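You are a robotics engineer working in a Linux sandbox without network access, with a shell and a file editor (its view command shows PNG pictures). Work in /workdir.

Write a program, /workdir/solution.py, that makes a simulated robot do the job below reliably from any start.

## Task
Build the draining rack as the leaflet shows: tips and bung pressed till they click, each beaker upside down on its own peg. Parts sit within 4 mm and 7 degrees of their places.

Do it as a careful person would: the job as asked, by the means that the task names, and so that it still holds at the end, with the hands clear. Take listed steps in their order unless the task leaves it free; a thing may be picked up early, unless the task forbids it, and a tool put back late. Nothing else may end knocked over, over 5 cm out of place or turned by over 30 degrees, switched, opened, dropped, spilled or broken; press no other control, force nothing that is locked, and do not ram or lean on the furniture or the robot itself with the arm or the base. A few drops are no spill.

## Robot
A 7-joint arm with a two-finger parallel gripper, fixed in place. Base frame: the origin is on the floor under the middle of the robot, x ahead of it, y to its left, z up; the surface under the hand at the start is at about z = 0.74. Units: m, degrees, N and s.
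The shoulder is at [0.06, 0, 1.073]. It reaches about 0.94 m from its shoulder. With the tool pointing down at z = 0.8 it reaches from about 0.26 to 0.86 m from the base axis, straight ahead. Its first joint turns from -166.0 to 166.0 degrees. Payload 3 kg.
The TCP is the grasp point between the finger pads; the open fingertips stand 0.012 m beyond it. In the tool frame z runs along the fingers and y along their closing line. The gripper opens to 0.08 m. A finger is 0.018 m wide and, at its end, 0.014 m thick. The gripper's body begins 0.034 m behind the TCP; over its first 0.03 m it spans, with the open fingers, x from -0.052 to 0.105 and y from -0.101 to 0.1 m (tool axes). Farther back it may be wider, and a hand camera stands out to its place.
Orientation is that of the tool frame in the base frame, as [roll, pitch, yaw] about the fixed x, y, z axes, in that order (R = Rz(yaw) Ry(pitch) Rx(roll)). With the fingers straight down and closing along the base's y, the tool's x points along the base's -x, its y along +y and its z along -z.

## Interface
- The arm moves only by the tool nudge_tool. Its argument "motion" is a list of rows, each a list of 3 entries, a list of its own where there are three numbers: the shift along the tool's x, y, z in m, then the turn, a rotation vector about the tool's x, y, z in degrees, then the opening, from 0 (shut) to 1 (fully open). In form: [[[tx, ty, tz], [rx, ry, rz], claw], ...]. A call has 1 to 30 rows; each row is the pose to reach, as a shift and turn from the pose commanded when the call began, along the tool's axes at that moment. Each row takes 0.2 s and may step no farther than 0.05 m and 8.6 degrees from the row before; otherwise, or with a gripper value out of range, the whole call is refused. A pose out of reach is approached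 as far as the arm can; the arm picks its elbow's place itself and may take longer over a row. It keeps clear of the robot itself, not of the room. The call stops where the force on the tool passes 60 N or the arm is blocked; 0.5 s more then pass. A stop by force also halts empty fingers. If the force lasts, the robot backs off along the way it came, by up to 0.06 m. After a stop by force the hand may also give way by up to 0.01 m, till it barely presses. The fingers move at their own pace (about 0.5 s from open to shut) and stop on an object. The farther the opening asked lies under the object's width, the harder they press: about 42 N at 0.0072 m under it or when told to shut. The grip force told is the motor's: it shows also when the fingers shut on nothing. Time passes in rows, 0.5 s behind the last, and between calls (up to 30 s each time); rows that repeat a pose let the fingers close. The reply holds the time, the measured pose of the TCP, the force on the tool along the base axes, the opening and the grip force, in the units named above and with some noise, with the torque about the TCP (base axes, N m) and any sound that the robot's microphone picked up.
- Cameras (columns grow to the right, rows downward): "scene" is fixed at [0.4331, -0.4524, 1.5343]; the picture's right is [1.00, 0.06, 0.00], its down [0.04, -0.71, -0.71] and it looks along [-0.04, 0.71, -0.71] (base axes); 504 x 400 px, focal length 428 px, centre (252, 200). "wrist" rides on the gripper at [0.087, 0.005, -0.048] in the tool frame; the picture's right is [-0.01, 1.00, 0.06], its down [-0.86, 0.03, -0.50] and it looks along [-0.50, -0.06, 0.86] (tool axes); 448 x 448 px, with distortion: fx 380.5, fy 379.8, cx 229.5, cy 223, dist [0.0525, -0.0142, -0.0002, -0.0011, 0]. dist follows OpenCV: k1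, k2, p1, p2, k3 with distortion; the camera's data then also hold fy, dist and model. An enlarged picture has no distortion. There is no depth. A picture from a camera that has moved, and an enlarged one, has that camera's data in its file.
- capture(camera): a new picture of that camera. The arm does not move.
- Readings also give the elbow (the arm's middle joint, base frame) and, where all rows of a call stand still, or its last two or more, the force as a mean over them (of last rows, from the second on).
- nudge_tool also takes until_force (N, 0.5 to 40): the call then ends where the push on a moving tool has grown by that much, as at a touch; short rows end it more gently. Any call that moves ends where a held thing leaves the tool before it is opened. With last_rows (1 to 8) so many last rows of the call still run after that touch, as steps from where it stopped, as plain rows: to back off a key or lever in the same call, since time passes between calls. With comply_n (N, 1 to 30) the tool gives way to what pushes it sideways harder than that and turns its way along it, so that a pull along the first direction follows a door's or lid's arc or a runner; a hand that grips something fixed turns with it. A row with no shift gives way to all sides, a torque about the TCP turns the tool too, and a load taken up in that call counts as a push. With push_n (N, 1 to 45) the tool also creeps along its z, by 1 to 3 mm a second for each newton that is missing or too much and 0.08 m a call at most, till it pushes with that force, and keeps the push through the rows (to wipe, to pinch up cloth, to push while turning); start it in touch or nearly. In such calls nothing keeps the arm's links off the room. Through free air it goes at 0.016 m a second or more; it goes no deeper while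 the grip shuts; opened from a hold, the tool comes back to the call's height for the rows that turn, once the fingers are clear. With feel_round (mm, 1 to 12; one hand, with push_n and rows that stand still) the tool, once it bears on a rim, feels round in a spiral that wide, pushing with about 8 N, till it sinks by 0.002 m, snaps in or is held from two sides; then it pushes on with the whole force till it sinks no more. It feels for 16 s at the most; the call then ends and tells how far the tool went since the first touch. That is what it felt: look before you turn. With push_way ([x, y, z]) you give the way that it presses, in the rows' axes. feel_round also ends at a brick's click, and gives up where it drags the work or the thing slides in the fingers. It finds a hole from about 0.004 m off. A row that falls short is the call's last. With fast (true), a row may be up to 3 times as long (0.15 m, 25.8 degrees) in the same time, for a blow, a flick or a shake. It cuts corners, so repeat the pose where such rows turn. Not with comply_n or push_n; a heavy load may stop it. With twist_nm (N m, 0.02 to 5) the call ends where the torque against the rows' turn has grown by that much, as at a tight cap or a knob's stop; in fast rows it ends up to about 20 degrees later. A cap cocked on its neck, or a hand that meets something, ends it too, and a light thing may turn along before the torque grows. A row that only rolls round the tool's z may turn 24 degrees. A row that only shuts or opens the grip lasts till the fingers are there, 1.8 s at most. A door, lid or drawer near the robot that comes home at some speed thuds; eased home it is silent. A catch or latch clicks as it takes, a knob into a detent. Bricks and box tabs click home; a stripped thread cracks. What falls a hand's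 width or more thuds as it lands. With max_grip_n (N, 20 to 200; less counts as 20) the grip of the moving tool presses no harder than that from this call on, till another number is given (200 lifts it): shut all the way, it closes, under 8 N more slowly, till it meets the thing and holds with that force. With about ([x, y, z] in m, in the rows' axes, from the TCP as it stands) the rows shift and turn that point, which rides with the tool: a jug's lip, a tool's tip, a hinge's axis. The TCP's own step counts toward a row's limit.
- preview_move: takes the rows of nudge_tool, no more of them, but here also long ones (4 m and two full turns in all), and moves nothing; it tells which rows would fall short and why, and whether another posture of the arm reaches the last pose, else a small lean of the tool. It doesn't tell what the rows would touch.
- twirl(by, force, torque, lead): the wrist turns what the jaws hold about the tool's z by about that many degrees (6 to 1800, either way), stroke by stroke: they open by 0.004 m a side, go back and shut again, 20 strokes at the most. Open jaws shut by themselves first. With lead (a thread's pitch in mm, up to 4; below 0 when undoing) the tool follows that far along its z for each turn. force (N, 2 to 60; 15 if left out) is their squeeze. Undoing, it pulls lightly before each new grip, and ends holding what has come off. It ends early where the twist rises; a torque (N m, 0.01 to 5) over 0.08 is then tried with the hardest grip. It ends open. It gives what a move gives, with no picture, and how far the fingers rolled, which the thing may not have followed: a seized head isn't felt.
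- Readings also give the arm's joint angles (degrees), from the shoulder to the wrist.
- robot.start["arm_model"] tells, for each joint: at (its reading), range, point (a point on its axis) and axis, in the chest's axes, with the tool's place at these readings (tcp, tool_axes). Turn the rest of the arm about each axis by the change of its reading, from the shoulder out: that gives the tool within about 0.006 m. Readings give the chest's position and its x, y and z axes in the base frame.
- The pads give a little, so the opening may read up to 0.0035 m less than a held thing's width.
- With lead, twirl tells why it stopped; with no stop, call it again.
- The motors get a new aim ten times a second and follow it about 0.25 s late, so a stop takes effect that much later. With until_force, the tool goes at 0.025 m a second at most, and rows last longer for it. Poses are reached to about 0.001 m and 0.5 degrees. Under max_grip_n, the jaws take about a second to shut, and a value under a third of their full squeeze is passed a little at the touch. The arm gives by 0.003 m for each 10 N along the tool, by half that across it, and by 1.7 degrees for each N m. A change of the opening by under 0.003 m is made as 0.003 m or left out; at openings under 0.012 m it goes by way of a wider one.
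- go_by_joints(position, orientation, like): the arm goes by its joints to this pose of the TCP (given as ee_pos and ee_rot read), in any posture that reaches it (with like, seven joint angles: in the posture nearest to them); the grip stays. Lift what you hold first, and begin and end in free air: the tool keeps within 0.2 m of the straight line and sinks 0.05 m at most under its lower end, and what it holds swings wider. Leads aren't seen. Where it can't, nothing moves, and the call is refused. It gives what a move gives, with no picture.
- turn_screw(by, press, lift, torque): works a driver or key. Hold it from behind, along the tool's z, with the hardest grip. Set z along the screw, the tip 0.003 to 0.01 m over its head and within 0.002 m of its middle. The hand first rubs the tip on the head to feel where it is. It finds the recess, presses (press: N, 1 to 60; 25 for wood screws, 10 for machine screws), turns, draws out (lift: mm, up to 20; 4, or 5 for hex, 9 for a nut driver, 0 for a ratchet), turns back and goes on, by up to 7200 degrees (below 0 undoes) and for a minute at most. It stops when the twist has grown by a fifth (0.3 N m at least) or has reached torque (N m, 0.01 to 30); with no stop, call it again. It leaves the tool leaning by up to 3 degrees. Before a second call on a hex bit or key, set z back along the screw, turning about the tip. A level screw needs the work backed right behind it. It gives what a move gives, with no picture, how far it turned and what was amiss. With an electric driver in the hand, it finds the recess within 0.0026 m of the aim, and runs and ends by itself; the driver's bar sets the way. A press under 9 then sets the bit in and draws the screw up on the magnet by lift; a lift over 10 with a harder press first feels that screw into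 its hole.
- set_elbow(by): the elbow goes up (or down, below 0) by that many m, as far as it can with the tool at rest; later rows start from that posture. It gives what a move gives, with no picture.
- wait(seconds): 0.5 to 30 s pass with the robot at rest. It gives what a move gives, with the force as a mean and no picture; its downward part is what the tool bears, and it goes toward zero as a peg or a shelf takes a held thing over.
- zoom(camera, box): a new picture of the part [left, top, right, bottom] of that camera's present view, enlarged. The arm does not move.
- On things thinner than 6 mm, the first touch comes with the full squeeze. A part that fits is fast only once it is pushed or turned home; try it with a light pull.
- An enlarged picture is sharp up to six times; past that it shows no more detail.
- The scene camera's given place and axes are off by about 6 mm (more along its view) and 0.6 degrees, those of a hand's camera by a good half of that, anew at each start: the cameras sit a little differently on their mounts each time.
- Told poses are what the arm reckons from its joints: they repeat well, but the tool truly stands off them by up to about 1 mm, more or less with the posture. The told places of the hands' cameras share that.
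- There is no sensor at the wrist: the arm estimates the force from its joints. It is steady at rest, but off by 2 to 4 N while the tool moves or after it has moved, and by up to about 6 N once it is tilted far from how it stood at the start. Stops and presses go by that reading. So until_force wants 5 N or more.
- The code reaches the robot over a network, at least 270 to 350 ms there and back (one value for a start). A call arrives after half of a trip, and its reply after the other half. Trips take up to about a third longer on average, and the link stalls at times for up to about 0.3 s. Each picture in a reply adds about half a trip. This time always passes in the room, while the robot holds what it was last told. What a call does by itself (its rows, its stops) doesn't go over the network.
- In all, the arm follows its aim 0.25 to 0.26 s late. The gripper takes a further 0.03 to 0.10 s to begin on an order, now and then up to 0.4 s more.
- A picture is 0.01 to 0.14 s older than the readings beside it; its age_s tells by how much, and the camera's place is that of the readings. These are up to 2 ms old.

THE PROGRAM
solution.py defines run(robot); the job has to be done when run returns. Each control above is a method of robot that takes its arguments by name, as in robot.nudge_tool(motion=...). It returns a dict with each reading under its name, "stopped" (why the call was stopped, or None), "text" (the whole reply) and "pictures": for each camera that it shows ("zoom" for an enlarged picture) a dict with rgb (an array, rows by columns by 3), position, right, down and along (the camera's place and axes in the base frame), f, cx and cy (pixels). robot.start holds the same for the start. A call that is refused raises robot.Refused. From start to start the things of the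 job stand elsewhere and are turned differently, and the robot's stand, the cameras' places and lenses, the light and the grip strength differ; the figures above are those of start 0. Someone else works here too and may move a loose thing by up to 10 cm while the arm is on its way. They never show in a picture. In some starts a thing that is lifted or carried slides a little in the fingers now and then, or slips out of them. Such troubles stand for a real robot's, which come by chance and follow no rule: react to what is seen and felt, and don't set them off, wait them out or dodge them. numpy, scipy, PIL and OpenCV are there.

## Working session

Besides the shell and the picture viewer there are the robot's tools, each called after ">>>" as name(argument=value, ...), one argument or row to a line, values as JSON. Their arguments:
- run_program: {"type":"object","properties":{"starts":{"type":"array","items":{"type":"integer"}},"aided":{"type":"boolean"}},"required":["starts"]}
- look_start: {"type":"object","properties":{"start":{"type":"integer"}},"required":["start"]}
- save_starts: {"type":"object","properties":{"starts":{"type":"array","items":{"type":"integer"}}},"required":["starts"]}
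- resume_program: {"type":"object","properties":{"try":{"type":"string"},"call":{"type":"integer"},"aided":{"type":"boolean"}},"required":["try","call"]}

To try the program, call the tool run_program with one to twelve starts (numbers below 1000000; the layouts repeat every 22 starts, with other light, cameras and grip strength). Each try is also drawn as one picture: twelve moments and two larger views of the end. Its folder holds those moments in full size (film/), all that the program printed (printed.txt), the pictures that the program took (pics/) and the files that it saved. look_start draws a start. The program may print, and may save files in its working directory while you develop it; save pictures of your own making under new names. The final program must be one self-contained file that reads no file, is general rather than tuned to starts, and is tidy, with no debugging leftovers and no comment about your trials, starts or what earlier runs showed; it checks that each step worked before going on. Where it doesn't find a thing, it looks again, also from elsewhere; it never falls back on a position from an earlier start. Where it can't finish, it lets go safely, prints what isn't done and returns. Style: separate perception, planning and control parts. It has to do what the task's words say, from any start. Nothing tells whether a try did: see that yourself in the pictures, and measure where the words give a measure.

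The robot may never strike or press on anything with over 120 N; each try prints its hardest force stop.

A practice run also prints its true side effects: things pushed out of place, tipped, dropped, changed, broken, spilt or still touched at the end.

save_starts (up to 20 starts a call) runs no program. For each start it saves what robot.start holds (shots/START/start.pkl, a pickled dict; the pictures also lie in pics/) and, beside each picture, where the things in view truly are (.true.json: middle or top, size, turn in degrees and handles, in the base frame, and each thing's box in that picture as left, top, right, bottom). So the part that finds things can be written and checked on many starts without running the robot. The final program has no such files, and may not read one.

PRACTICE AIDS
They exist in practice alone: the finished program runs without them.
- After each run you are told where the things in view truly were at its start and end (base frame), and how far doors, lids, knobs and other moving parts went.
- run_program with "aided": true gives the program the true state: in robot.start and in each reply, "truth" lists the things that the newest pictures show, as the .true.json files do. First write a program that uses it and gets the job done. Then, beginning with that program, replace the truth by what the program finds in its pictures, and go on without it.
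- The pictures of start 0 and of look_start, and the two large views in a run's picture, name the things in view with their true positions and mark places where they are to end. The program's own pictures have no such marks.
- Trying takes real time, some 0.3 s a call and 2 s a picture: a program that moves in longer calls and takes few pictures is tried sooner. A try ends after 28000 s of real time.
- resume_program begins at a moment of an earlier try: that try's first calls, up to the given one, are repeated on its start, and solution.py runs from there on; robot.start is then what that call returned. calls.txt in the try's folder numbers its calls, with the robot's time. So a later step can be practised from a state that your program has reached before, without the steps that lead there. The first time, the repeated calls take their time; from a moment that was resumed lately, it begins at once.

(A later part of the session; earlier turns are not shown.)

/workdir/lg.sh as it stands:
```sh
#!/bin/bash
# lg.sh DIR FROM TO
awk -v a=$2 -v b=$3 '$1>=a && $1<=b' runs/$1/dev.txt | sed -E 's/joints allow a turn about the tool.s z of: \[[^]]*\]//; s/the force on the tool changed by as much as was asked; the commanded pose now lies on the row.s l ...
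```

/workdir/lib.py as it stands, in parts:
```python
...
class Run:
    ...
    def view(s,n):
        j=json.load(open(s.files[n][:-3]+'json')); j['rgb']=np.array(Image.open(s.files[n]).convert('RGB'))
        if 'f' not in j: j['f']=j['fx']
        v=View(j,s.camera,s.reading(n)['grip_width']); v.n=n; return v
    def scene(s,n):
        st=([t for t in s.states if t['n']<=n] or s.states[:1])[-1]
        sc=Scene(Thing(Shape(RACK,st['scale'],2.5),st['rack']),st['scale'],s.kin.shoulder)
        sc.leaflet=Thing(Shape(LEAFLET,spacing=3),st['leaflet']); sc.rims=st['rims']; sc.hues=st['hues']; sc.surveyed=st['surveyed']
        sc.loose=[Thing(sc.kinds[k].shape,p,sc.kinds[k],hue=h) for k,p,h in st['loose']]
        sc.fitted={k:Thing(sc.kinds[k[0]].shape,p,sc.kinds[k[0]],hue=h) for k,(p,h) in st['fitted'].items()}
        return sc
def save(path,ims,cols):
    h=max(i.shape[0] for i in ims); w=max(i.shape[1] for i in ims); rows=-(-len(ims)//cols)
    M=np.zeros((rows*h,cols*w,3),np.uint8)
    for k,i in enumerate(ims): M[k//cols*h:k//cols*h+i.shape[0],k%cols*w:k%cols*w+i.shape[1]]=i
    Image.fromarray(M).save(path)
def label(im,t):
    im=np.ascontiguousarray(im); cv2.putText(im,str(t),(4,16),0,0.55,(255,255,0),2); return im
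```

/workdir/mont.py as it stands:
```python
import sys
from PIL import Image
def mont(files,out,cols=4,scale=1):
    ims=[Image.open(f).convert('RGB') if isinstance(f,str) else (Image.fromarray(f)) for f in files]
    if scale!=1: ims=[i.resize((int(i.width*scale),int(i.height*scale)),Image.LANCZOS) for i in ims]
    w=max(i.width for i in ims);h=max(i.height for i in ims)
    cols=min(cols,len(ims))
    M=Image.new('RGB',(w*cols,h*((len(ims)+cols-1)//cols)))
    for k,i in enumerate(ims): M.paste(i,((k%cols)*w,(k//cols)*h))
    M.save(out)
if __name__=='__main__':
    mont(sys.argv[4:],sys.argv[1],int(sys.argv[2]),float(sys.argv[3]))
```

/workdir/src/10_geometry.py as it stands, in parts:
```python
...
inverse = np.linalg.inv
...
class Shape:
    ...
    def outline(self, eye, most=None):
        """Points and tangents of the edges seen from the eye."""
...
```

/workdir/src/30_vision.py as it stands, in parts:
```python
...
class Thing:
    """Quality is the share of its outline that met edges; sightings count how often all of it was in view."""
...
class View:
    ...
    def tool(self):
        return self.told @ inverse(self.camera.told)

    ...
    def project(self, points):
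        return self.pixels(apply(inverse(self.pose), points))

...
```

```bash
cd /workdir && ./lg.sh 013_start2 234 262 | grep -v capt | cut -c1-190; echo; ./lg.sh 013_start5 194 203 | grep -v capt | cut -c1-190; echo;  ./lg.sh 013_start5 418 426 | grep -v capt | cut -c1-190; ./lg.sh 013_start7 391 411 | grep -v capt | cut -c1-190
```

```text
234 > nudge 2 t453 [685.8 220.6 852.4] F [1.3 0.1 2.3] w12.7 g62 j3 -15
235 > nudge 8 {'until_force': 7} t455 [685.6 220.9 841.6] F [1.2 -0.3 4. ] w12.7 g62 j3 -14 stopped in row 5: TOUCH
235 touch [0.1 -0. 11.1] [-0.1 -0.1 -0.1]
236 > nudge 3 t457 [686.1 220.9 841.5] F [-1.7 -1. 14.2] w12.7 g62 j3 -14
237 > nudge 3 t458 [686.5 221. 840.3] F [-1.6 -1.1 20.2] w12.7 g62 j3 -14
238 > nudge 3 t460 [686.2 221. 839.6] F [0.1 -0.5 22.1] w12.7 g62 j3 -14
239 > nudge 3 t461 [686.2 221.2 839.1] F [-0.7 -0.8 24.6] w12.7 g62 j3 -14
240 > nudge 3 t462 [686.5 221.4 839.1] F [1.6 0.2 2.7] w12.7 g62 j3 -14
240 pressed [1. 0.5 8.6] [-0.1 -0.1 -0.1] False
241 > nudge 2 t464 [686.5 221.4 839.1] F [1. -0.6 2.5] w22.7 g0 j3 -14
242 > nudge 7 t466 [685.9 220.8 905. ] F [1.3 -0.9 -0.7] w22.7 g0 j3 -15
244 > nudge 2 t468 [686. 220.6 934.4] F [1.9 -0.3 0.3] w22.7 g0 j3 -15
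245 > go_by 0 t471 [719.6 218.8 967.5] F [1.4 -0.5 0.5] w22.7 g0 j3 -2
246 rack [-0. 0. -0.2] [0. -0. 0.] q 0.68 s 0.88
246 update peg True 2 [-0.8 -0.4 0.2] [-0.2 0.4 -1.5] q 0.53 z 26.1 tilt 0.4
246 TOP PRESS (np.float64(0.0001961236704683112), np.float64(0.009008012677054207), np.float64(0.20748362884379007)) False
247 > nudge 2 t474 [719.5 219. 967.5] F [1.7 -0.7 0.7] w0.0 g47 j3 -2
248 > nudge 23 t479 [686.1 221.6 882. ] F [0.8 -1.5 3.7] w0.0 g47 j3 -22
249 > nudge 8 {'until_force': 7} t481 [686.4 221.1 867.6] F [0.7 -1.3 2.8] w0.0 g47 j3 -21 stopped in row 7: TOUCH
250 > nudge 3 t483 [687.7 221.8 867.5] F [0.8 -1.1 12.4] w0.0 g47 j3 -21
251 > nudge 3 t484 [688.3 221.3 867.3] F [1.2 -1. 22.2] w0.0 g48 j3 -21
252 > nudge 3 t485 [687.8 221.3 866. ] F [1. -0.5 30.5] w0.0 g47 j3 -21
253 > nudge 3 t487 [687.4 221.7 862. ] F [0.9 -0.4 33.3] w0.0 g47 j3 -21
254 > nudge 3 t488 [686.5 221. 858.4] F [1.1 -0.9 37.1] w0.0 g48 j3 -21
255 > nudge 3 t490 [686.6 221.4 858.4] F [-5.7 -3.1 49.2] w0.0 g47 j3 -20
256 > nudge 3 t491 [686.6 221.4 858.4] F [-2.3 -0.7 51.7] w0.0 g47 j3 -20
257 > nudge 5 t493 [686.7 221.5 858.5] F [0.8 -0.7 4.8] w0.0 g47 j3 -20
258 > nudge 5 t495 [687.2 221.8 898.5] F [0.9 -0.4 1.8] w0.0 g47 j3 -21
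259 > nudge 2 t496 [687.2 221.7 898.2] F [0.8 -0.2 2. ] w30.0 g0 j3 -21
261 > nudge 2 t498 [686.4 221.5 927.4] F [0.9 0. 1.5] w30.0 g0 j3 -22
262 > go_by 0 t501 [701.4 191.1 967.4] F [1.5 -2. -0.1] w30.0 g0 j3 0

194 > nudge 17 t374 [426.4 419.6 872.5] F [-1. 1.3 0.5] w10.6 g47 j3 -1
195 hand hoop w 10.6 | [-0.5 -0.1 -0. ] [0. -0.2 0.3] q 0.66 | [-0.8 -0. 7.3] [0. -0.5 0.1] q 0.68 | [-4.2 -0.2 7.6] [0.1 -2.7 0.3] q 0.73
195 rack [-0.1 -0.1 0. ] [0. -0. -0.] q 0.62 s 0.31
196 > nudge 2 t376 [426. 419. 863.] F [0.6 1.1 1.2] w10.6 g48 j3 -1
197 > nudge 8 {'until_force': 7} t378 [426. 419.6 850.3] F [1.4 -0.9 -0.3] w10.6 g46 j3 -1 stopped in row 6: TOUCH
197 touch [0.3 0.2 7. ] [-0. -0.2 -0.1]
198 > nudge 3 t380 [426.1 419.7 850.3] F [-2.4 -4.7 12.2] w10.6 g47 j3 -1
199 > nudge 3 t381 [426.2 419.7 850.2] F [-4.7 -5.9 22.6] w10.6 g47 j3 -1
200 > nudge 3 t383 [426.1 420.1 849.8] F [-3.2 -5. 25.2] w10.6 g47 j3 -1
201 > nudge 3 t384 [426.3 420.2 850.2] F [0.7 0.1 0. ] w10.6 g47 j3 -1
201 pressed [0.6 0.8 6.9] [0.2 -0.3 -0.1] False
202 > nudge 2 t386 [426. 419.7 850. ] F [0.8 -1.3 -1.3] w20.7 g0 j3 -1
203 > nudge 6 t388 [425.6 419.9 900.2] F [0.4 0.3 0.5] w20.7 g0 j3 -0

418 > nudge 2 t777 [609.7 334.6 876.4] F [1.1 1.1 0.9] w18.6 g47 j3 8
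419 > nudge 7 {'until_force': 7} t779 [610.7 334.9 868.7] F [3.5 -0.1 3. ] w18.6 g47 j3 8 stopped in row 6: TOUCH
419 touch [1. -0. 7.1] [0.2 -0.3 0.1]
420 > nudge 3 t781 [610.7 335.5 867.4] F [1.9 -0.6 9.9] w18.6 g47 j3 8
421 > nudge 3 t782 [612.5 335. 866.5] F [1. 0.6 18.2] w18.6 g47 j3 8
422 > nudge 3 t784 [611.4 335.4 865.2] F [0.5 1.3 26. ] w18.6 g47 j3 8
423 > nudge 3 t785 [611.3 335.5 863.3] F [1. 0.4 33.7] w18.8 g47 j3 8
424 > nudge 3 t787 [610.7 335.4 857.4] F [1.1 -0.8 34.2] w18.8 g47 j3 8 heard: snap
425 > nudge 4 t788 [610. 335.4 857.5] F [4.2 0.2 2.8] w18.6 g47 j3 8
425 pressed [0.3 0.5 -4.1] [0.1 -0.1 0.1] True
426 > nudge 2 t790 [609.8 335.5 856.5] F [3.1 1.2 -1. ] w28.7 g0 j3 8
391 > nudge 3 t693 [508.9 142.6 871.3] F [-1.2 0.3 7.7] w18.0 g37 j3 -4
392 > nudge 3 t695 [509.5 142.4 865.9] F [-2.1 -1. 10.6] w18.0 g37 j3 -4 heard: snap
393 > nudge 3 t696 [509.8 142.5 865.9] F [-3.1 -1. 22.8] w18.0 g38 j3 -4
394 > nudge 3 t697 [509.8 142.3 865.8] F [-3.5 -0.7 27.4] w18.0 g37 j3 -4
395 > nudge 3 t699 [509.1 141.9 865.9] F [-1. -0.9 1.7] w18.0 g37 j3 -4
395 pressed [1. -0.6 2. ] [-0.2 0.1 -0. ] True
396 > nudge 2 t700 [509.1 141.9 865.9] F [-0.6 -1.2 0.1] w28.1 g0 j3 -4
397 > nudge 6 t702 [509.5 142.6 914.4] F [0.6 -0.4 0.2] w28.1 g0 j3 -3
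399 > nudge 13 t706 [569.5 111.3 1011.8] F [0.3 0.4 0.8] w28.1 g0 j3 -4
400 rack [-0. 0.7 -0.1] [-0. -0. 0.] q 0.67 s 1.27
400 update tip True 2 [-0.2 -0.2 0.1] [-0.8 -0.1 -0.8] q 0.84 z 102.2 tilt 2.3
400 TOP PRESS (np.float64(0.00025474981601984834), np.float64(0.005180210619489652), np.float64(2.168113259701813)) True
401 > nudge 2 t709 [569.7 111.2 1011.9] F [0. 0.2 0.9] w0.0 g28 j3 -4
402 > nudge 20 t714 [508.4 142.8 891.2] F [-0.8 0.5 0.5] w0.0 g28 j3 -2
403 > nudge 8 {'until_force': 7} t716 [508.8 142.7 877.1] F [0.3 0.9 1.9] w0.0 g28 j3 -2 stopped in row 6: TOUCH
404 > nudge 3 t717 [509.4 142.8 877.1] F [-1.3 0.5 14.2] w0.0 g28 j3 -2
405 > nudge 3 t718 [509.8 143.4 876.8] F [-1.5 -0.2 24.2] w0.0 g28 j3 -2
406 > nudge 3 t720 [509.8 143.3 876.6] F [-2.1 0.2 37.7] w0.0 g28 j3 -2
407 > nudge 3 t721 [510.3 143. 876.4] F [-3.6 0.1 50.8] w0.0 g28 j3 -2
408 > nudge 3 t723 [509.1 143. 876.3] F [-3.5 -1.1 54.6] w0.0 g29 j3 -2
409 > nudge 5 t724 [508.3 142.6 877. ] F [-0.5 0.7 3.5] w0.0 g28 j3 -2
410 > nudge 5 t726 [508.2 142.9 916.5] F [-1.4 -0.4 0.4] w0.0 g28 j3 -2
411 > nudge 2 t728 [508.4 142.9 916.4] F [-1.4 -0.6 0.2] w29.9 g0 j3 -2
```

```bash
cd /workdir && cat hands.py; grep -h " hand tip" runs/013_start{1,3,5,7}/dev.txt | sed -E 's/ +/ /g; s/\[ /[/g' | awk 'NR%3==0' | cut -c1-200 | head -24; grep -h " hand beaker" runs/013_start{1,5,7}/dev.txt | sed -E 's/ +/ /g; s/\[ /[/g' | cut -c1-200 | head -10
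```

```text
import sys,re,glob
for d in sys.argv[1:]:
    for l in open(d+'/dev.txt'):
        if ' hand ' in l:
            q=[float(x) for x in re.findall(r'q (\d\.\d+)',l)]
            sc=[q[0],q[1]-.04,q[2]-.14]; k=sc.index(max(sc))
            v=[float(x) for x in re.findall(r'-?\d+\.\d*',l.split('|')[1+k])][:6]
            if k and max(map(abs,v))>1.2 or max(q)<.45: print(d[-8:],k,re.sub(r' +',' ',l.strip()).replace('[ ','['))
373 hand tip w 18.2 | [-0.1 -0.5 -0.1] [0. -0. -0.] q 0.81 | [-0. -0.5 -0.1] [0. -0. 0.] q 0.82 | [0.3 -0.5 -0.4] [0. 0.2 -0. ] q 0.80
400 hand tip w 18.2 | [-0. -0.1 -0.1] [0. 0.1 -0. ] q 0.83 | [0.1 -0.1 -0.1] [0. 0.3 0. ] q 0.83 | [0.9 -0.1 -0.5] [0. 1.7 0. ] q 0.88
321 hand tip w 17.3 | [0.2 -0.4 0.1] [0. 0.1 -0. ] q 0.73 | [-0. -0.4 0.3] [0.1 0.1 -0. ] q 0.76 | [1.7 -0.5 -0.6] [0.1 4.3 -0.1] q 0.83
348 hand tip w 17.4 | [-0.1 -0.3 -0. ] [0. 0.2 -0. ] q 0.84 | [0. -0.3 -0.1] [0. 0.3 -0. ] q 0.84 | [0.6 -0.3 -0.3] [0. 1.9 0. ] q 0.91
397 hand tip w 17.4 | [-0.1 -0.5 -0.1] [0.1 -0.1 -0. ] q 0.77 | [-0.1 -0.5 -0.2] [0.1 -0.1 -0. ] q 0.78 | [-0.2 -0.6 -0.1] [0.2 -0.7 -0. ] q 0.78
410 hand tip w 17.4 | [0. -0. -0.] [0. -0.1 -0. ] q 0.80 | [0. -0. 0.] [0. -0.1 -0. ] q 0.80 | [-0.1 -0. 0. ] [0.1 -0.9 -0. ] q 0.82
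438 hand tip w 17.3 | [0.1 -0.1 0.1] [0. -0.1 -0. ] q 0.85 | [-0.1 -0.1 0.2] [0. -0.2 -0. ] q 0.86 | [-0.4 -0.1 0.4] [0.1 -0.9 -0. ] q 0.88
363 hand tip w 18.8 | [-0. 0. 0.] [-0. 0. 0.] q 0.85 | [-0.1 0. 0. ] [-0. 0. 0.] q 0.86 | [-0.7 0. 0.3] [-0. -1. 0.] q 0.84
391 hand tip w 18.8 | [-0.1 -0. -0. ] [0. 0.1 0. ] q 0.76 | [-0.1 -0. 0. ] [0. 0.1 0. ] q 0.76 | [-0.4 -0. 0.2] [0. 0.6 0. ] q 0.76
459 hand tip w 18.6 | [0.1 0.1 0.1] [0. 0.1 -0. ] q 0.88 | [-0. 0.1 0.2] [0. 0.1 -0. ] q 0.89 | [0.2 0.1 0.1] [0.1 0.8 -0. ] q 0.88
486 hand tip w 18.6 | [-0. 0. 0.] [0. 0. -0.] q 0.88 | [-0.1 0. 0. ] [0. 0. -0.] q 0.88 | [-0.1 0. 0.1] [0. 0.4 0. ] q 0.87
499 hand tip w 18.6 | [0. 0. 0.] [0. 0. 0.] q 0.87 | [-0. 0. 0.1] [0. -0. 0.] q 0.87 | [0.2 0. -0.1] [0. 0.3 -0. ] q 0.85
318 hand tip w 18.0 | [0.1 0.1 -0. ] [-0. -0. -0.] q 0.85 | [0.1 0.1 -0. ] [-0. -0. -0.] q 0.85 | [0.7 0.1 -0.4] [-0.1 0.1 -0. ] q 0.88
344 hand tip w 18.2 | [0. 0.1 -0. ] [0. 0.1 -0. ] q 0.83 | [0.1 0.1 -0.1] [0. 0.2 -0. ] q 0.84 | [1.1 0.1 -0.6] [-0. 1.6 0. ] q 0.91
424 hand tip w 17.9 | [0.2 0.2 0.1] [-0. 0.1 -0. ] q 0.84 | [-0. 0.2 0.3] [-0. 0. 0.] q 0.87 | [-0.4 0.2 0.4] [-0. -1.1 0. ] q 0.84
432 hand tip w 18.7 | [0.1 -0. -0. ] [-0. 0.1 0. ] q 0.57 | [0.1 0. -0. ] [-0. 0.1 0. ] q 0.57 | [7. 0.1 -2.8] [-0.2 11.4 0.1] q 0.86
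454 hand tip w 18.0 | [0. 0.1 -0.1] [0. 0.1 -0. ] q 0.86 | [0.1 0.1 -0.1] [0. 0.2 -0. ] q 0.86 | [0.9 0.1 -0.6] [0. 1.2 0. ] q 0.90
481 hand tip w 18.0 | [-0. 0.1 -0.1] [0. 0.2 0. ] q 0.72 | [0.1 0.1 -0.2] [-0. 0.4 0. ] q 0.73 | [1.4 0.1 -0.8] [-0. 3.1 0. ] q 0.92
510 hand tip w 18.0 | [-0.1 0. -0.1] [-0. 0.1 0. ] q 0.73 | [0.1 0.1 -0.2] [-0. 0.3 0. ] q 0.72 | [1.6 0.1 -1. ] [0.1 3.5 0. ] q 0.89
 74 hand beaker w 47.0 | [-0.1 -0.6 -0. ] [0.1 -0.1 0. ] q 0.88 | [0.5 -0.6 -1.2] [0.3 0.6 -0.1] q 0.89 | [0.5 -0.6 -0.8] [0.4 1.2 -0. ] q 0.90
 76 hand beaker w 47.0 | [0.1 -0.1 -0.1] [-0. 0. 0.1] q 0.87 | [0.1 -0.1 -0.3] [-0.1 0. 0.1] q 0.87 | [0.3 -0. -0.9] [-0.1 -0.5 -0. ] q 0.89
448 hand beaker w 47.0 | [-0.4 -1. -0.1] [0.3 -0. -0. ] q 0.86 | [-0.2 -1. -0.4] [0.2 -0. 0. ] q 0.85 | [0.1 -1.1 -0.3] [0.6 1.8 -0. ] q 0.92
450 hand beaker w 47.0 | [-0.2 -0.1 0.2] [-0. 0. 0.1] q 0.74 | [-0.6 -0.2 1. ] [0.2 -0.2 0. ] q 0.81 | [-0.1 -0.2 1.5] [0. 3.1 0.1] q 0.86
459 hand beaker w 47.0 | [0.2 0.1 -0.2] [-0. 0.3 -0. ] q 0.83 | [0.5 0.1 -0.7] [-0.2 0.4 -0. ] q 0.89 | [1. 0.1 -1. ] [0. 2.2 0. ] q 0.91
475 hand beaker w 47.0 | [0.2 -0.9 -0. ] [0.2 0.1 -0. ] q 0.86 | [0.1 -0.9 0.1] [0.3 0.1 -0. ] q 0.88 | [0.7 -1. -0.2] [0.4 1.8 -0. ] q 0.91
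477 hand beaker w 47.0 | [-0. -0. 0.1] [0. 0.1 0. ] q 0.79 | [-0.4 -0.1 0.8] [0.1 -0.2 0. ] q 0.86 | [0.3 -0. 0.5] [-0. 2.2 0.1] q 0.85
486 hand beaker w 47.0 | [0.2 -0. -0.2] [0. 0.2 -0. ] q 0.86 | [0.3 0. -0.6] [-0.1 0.3 -0. ] q 0.87 | [0.9 -0. -0.9] [0.1 1.9 -0. ] q 0.91
502 hand beaker w 47.0 | [0. -1.2 -0.1] [0.3 0.1 -0. ] q 0.87 | [0.1 -1.1 -0.1] [0.3 0.1 0. ] q 0.87 | [0.5 -1.2 -0.2] [0.7 1.8 -0.1] q 0.91
504 hand beaker w 47.0 | [-0.1 -0.1 0.1] [-0. 0.2 0.1] q 0.73 | [-0.5 -0.2 1. ] [0.2 -0.2 0. ] q 0.81 | [0.1 -0.2 1. ] [0.2 2.5 0.1] q 0.84
```

```bash
cd /workdir && grep -h " hand tip" runs/013_start7/dev.txt | sed -E 's/ +/ /g; s/\[ /[/g' | cut -c1-200 | tail -14; cat > t_h.py <<'EOF'
from lib import *
r=Run(sys.argv[1]); ns=[int(a) for a in sys.argv[2:]]
sc=r.scene(ns[0]); ims=[]; ims2=[]
for n,name,pose in r.D['held']:
    if n in ns:
        v=r.view(n); k=sc.kinds[name]; t=Thing(k.shape,v.tool@pose,k)
        px=v.project(t.corners); c=(px.min(0)+px.max(0))/2; h=(px.max(0)-px.min(0)).max()/2+12
        z=200/h
        M=np.array([[z,0,200-z*c[0]],[0,z,200-z*c[1]]])
        im=cv2.warpAffine(v.rgb,M,(400,400),flags=cv2.INTER_CUBIC)
        _,p,_,_=outline(t.shape,v,inverse(v.pose)@t.pose)
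        for u,w in p@M[:,:2].T+M[:,2]: cv2.circle(im,(int(round(u)),int(round(w))),1,(255,0,0),-1)
        ims.append(label(im,n))
save('/tmp/s.png',ims,4)
EOF
```

```text
388 hand tip w 18.0 | [0. 0.2 -0.1] [0. 0.1 0. ] q 0.85 | [0.1 0.2 -0.1] [0. 0.1 0. ] q 0.85 | [1. 0.1 -0.6] [0.1 1.1 0. ] q 0.89
424 hand tip w 17.9 | [0.2 0.2 0.1] [-0. 0.1 -0. ] q 0.84 | [-0. 0.2 0.3] [-0. 0. 0.] q 0.87 | [-0.4 0.2 0.4] [-0. -1.1 0. ] q 0.84
426 hand tip w 18.0 | [-0. 0.1 -0. ] [0. 0.2 -0. ] q 0.77 | [0.1 0.1 -0.1] [0. 0.3 0. ] q 0.78 | [1.1 0.1 -0.5] [0. 2.7 0. ] q 0.89
430 hand tip w 18.7 | [0.1 -0. 0. ] [0. 0. -0.] q 0.05 | [-0.1 -0.1 -3.5] [0. 0. -0.] q 0.18 | [1.3 -0. -6.4] [-0.1 24.8 -0.2] q 0.58
432 hand tip w 18.7 | [0.1 -0. -0. ] [-0. 0.1 0. ] q 0.57 | [0.1 0. -0. ] [-0. 0.1 0. ] q 0.57 | [7. 0.1 -2.8] [-0.2 11.4 0.1] q 0.86
434 hand tip w 18.7 | [0. 0.1 -0. ] [-0.1 -0.1 0. ] q 0.89 | [0. 0. 0.] [-0.1 -0.1 0. ] q 0.89 | [0.4 0.1 -0.3] [-0.1 -0.6 0.1] q 0.90
452 hand tip w 18.0 | [-0. 0.2 -0.1] [-0. 0. -0.] q 0.84 | [0. 0.2 -0.1] [-0. 0.1 0. ] q 0.84 | [0.8 0.2 -0.6] [-0. 1.2 -0. ] q 0.83
454 hand tip w 18.0 | [0. 0.1 -0.1] [0. 0.1 -0. ] q 0.86 | [0.1 0.1 -0.1] [0. 0.2 -0. ] q 0.86 | [0.9 0.1 -0.6] [0. 1.2 0. ] q 0.90
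463 hand tip w 18.0 | [0.1 0. 0. ] [0. 0. 0.] q 0.85 | [0. 0. 0.1] [0. 0. 0.] q 0.86 | [0.4 -0. -0.2] [-0. 0.4 -0. ] q 0.86
479 hand tip w 18.0 | [0.1 0.2 0.1] [-0. 0.1 -0. ] q 0.87 | [-0. 0.2 0.2] [-0. 0.1 -0. ] q 0.88 | [0.4 0.2 -0. ] [-0.1 0.9 -0. ] q 0.86
481 hand tip w 18.0 | [-0. 0.1 -0.1] [0. 0.2 0. ] q 0.72 | [0.1 0.1 -0.2] [-0. 0.4 0. ] q 0.73 | [1.4 0.1 -0.8] [-0. 3.1 0. ] q 0.92
490 hand tip w 18.0 | [0.1 -0.1 0. ] [-0. -0.1 -0. ] q 0.84 | [0. -0.1 0. ] [-0. -0.1 -0. ] q 0.84 | [-1.2 0.1 0.7] [0. -3.4 0.1] q 0.89
508 hand tip w 18.0 | [-0.2 0.1 -0.1] [-0. -0. -0.] q 0.91 | [-0.1 0.1 -0.2] [-0. -0. -0.] q 0.91 | [-0.6 0.1 -0. ] [-0. -1.2 -0. ] q 0.88
510 hand tip w 18.0 | [-0.1 0. -0.1] [-0. 0.1 0. ] q 0.73 | [0.1 0.1 -0.2] [-0. 0.3 0. ] q 0.72 | [1.6 0.1 -1. ] [0.1 3.5 0. ] q 0.89
```

```bash
cd /workdir && python3 t_h.py 013_start7 479 481 508 510; ./lg.sh 013_start7 474 481 | cut -c1-170
```

```text
474 > nudge 4 t845 [470.7 561.3 786. ] F [-0.5 0.2 0.7] w28.1 g0 j3 -10
475 > nudge 6 {'until_force': 8} t847 [471.1 561.7 766.9] F [0.8 0.7 0.1] w28.1 g0 j3 -10
476 update tip True 3 [-0.1 0.2 0.2] [0.7 -0.2 -1.5] q 0.77 z 3.8 tilt 1.8
477 > nudge 2 {'max_grip_n': 200} t849 [471.1 561.7 767.2] F [0.6 0.6 0.2] w18.0 g37 j3 -10
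478 > nudge 5 t851 [471.2 561.5 796.6] F [-0.6 -0.3 -0.3] w18.0 g37 j3 -10
479 hand tip w 18.0 | [0.1 0.2 0.1] [-0. 0.1 -0. ] q 0.87 | [-0. 0.2 0.2] [-0. 0.1 -0. ] q 0.88 | [0.4 0.2 -0. ] [-0.1 0.9 -0. ] q 0.86
480 > nudge 16 t856 [504.9 82.1 839.5] F [3.7 5.3 9.9] w18.0 g37 j3 -15
481 hand tip w 18.0 | [-0. 0.1 -0.1] [0. 0.2 0. ] q 0.72 | [0.1 0.1 -0.2] [-0. 0.4 0. ] q 0.73 | [1.4 0.1 -0.8] [-0. 3.1 0. ] q 0.92
481 rack [-7.6 -3.3 -3. ] [-0. -0. -2.8] q 0.17 s 0.45
```

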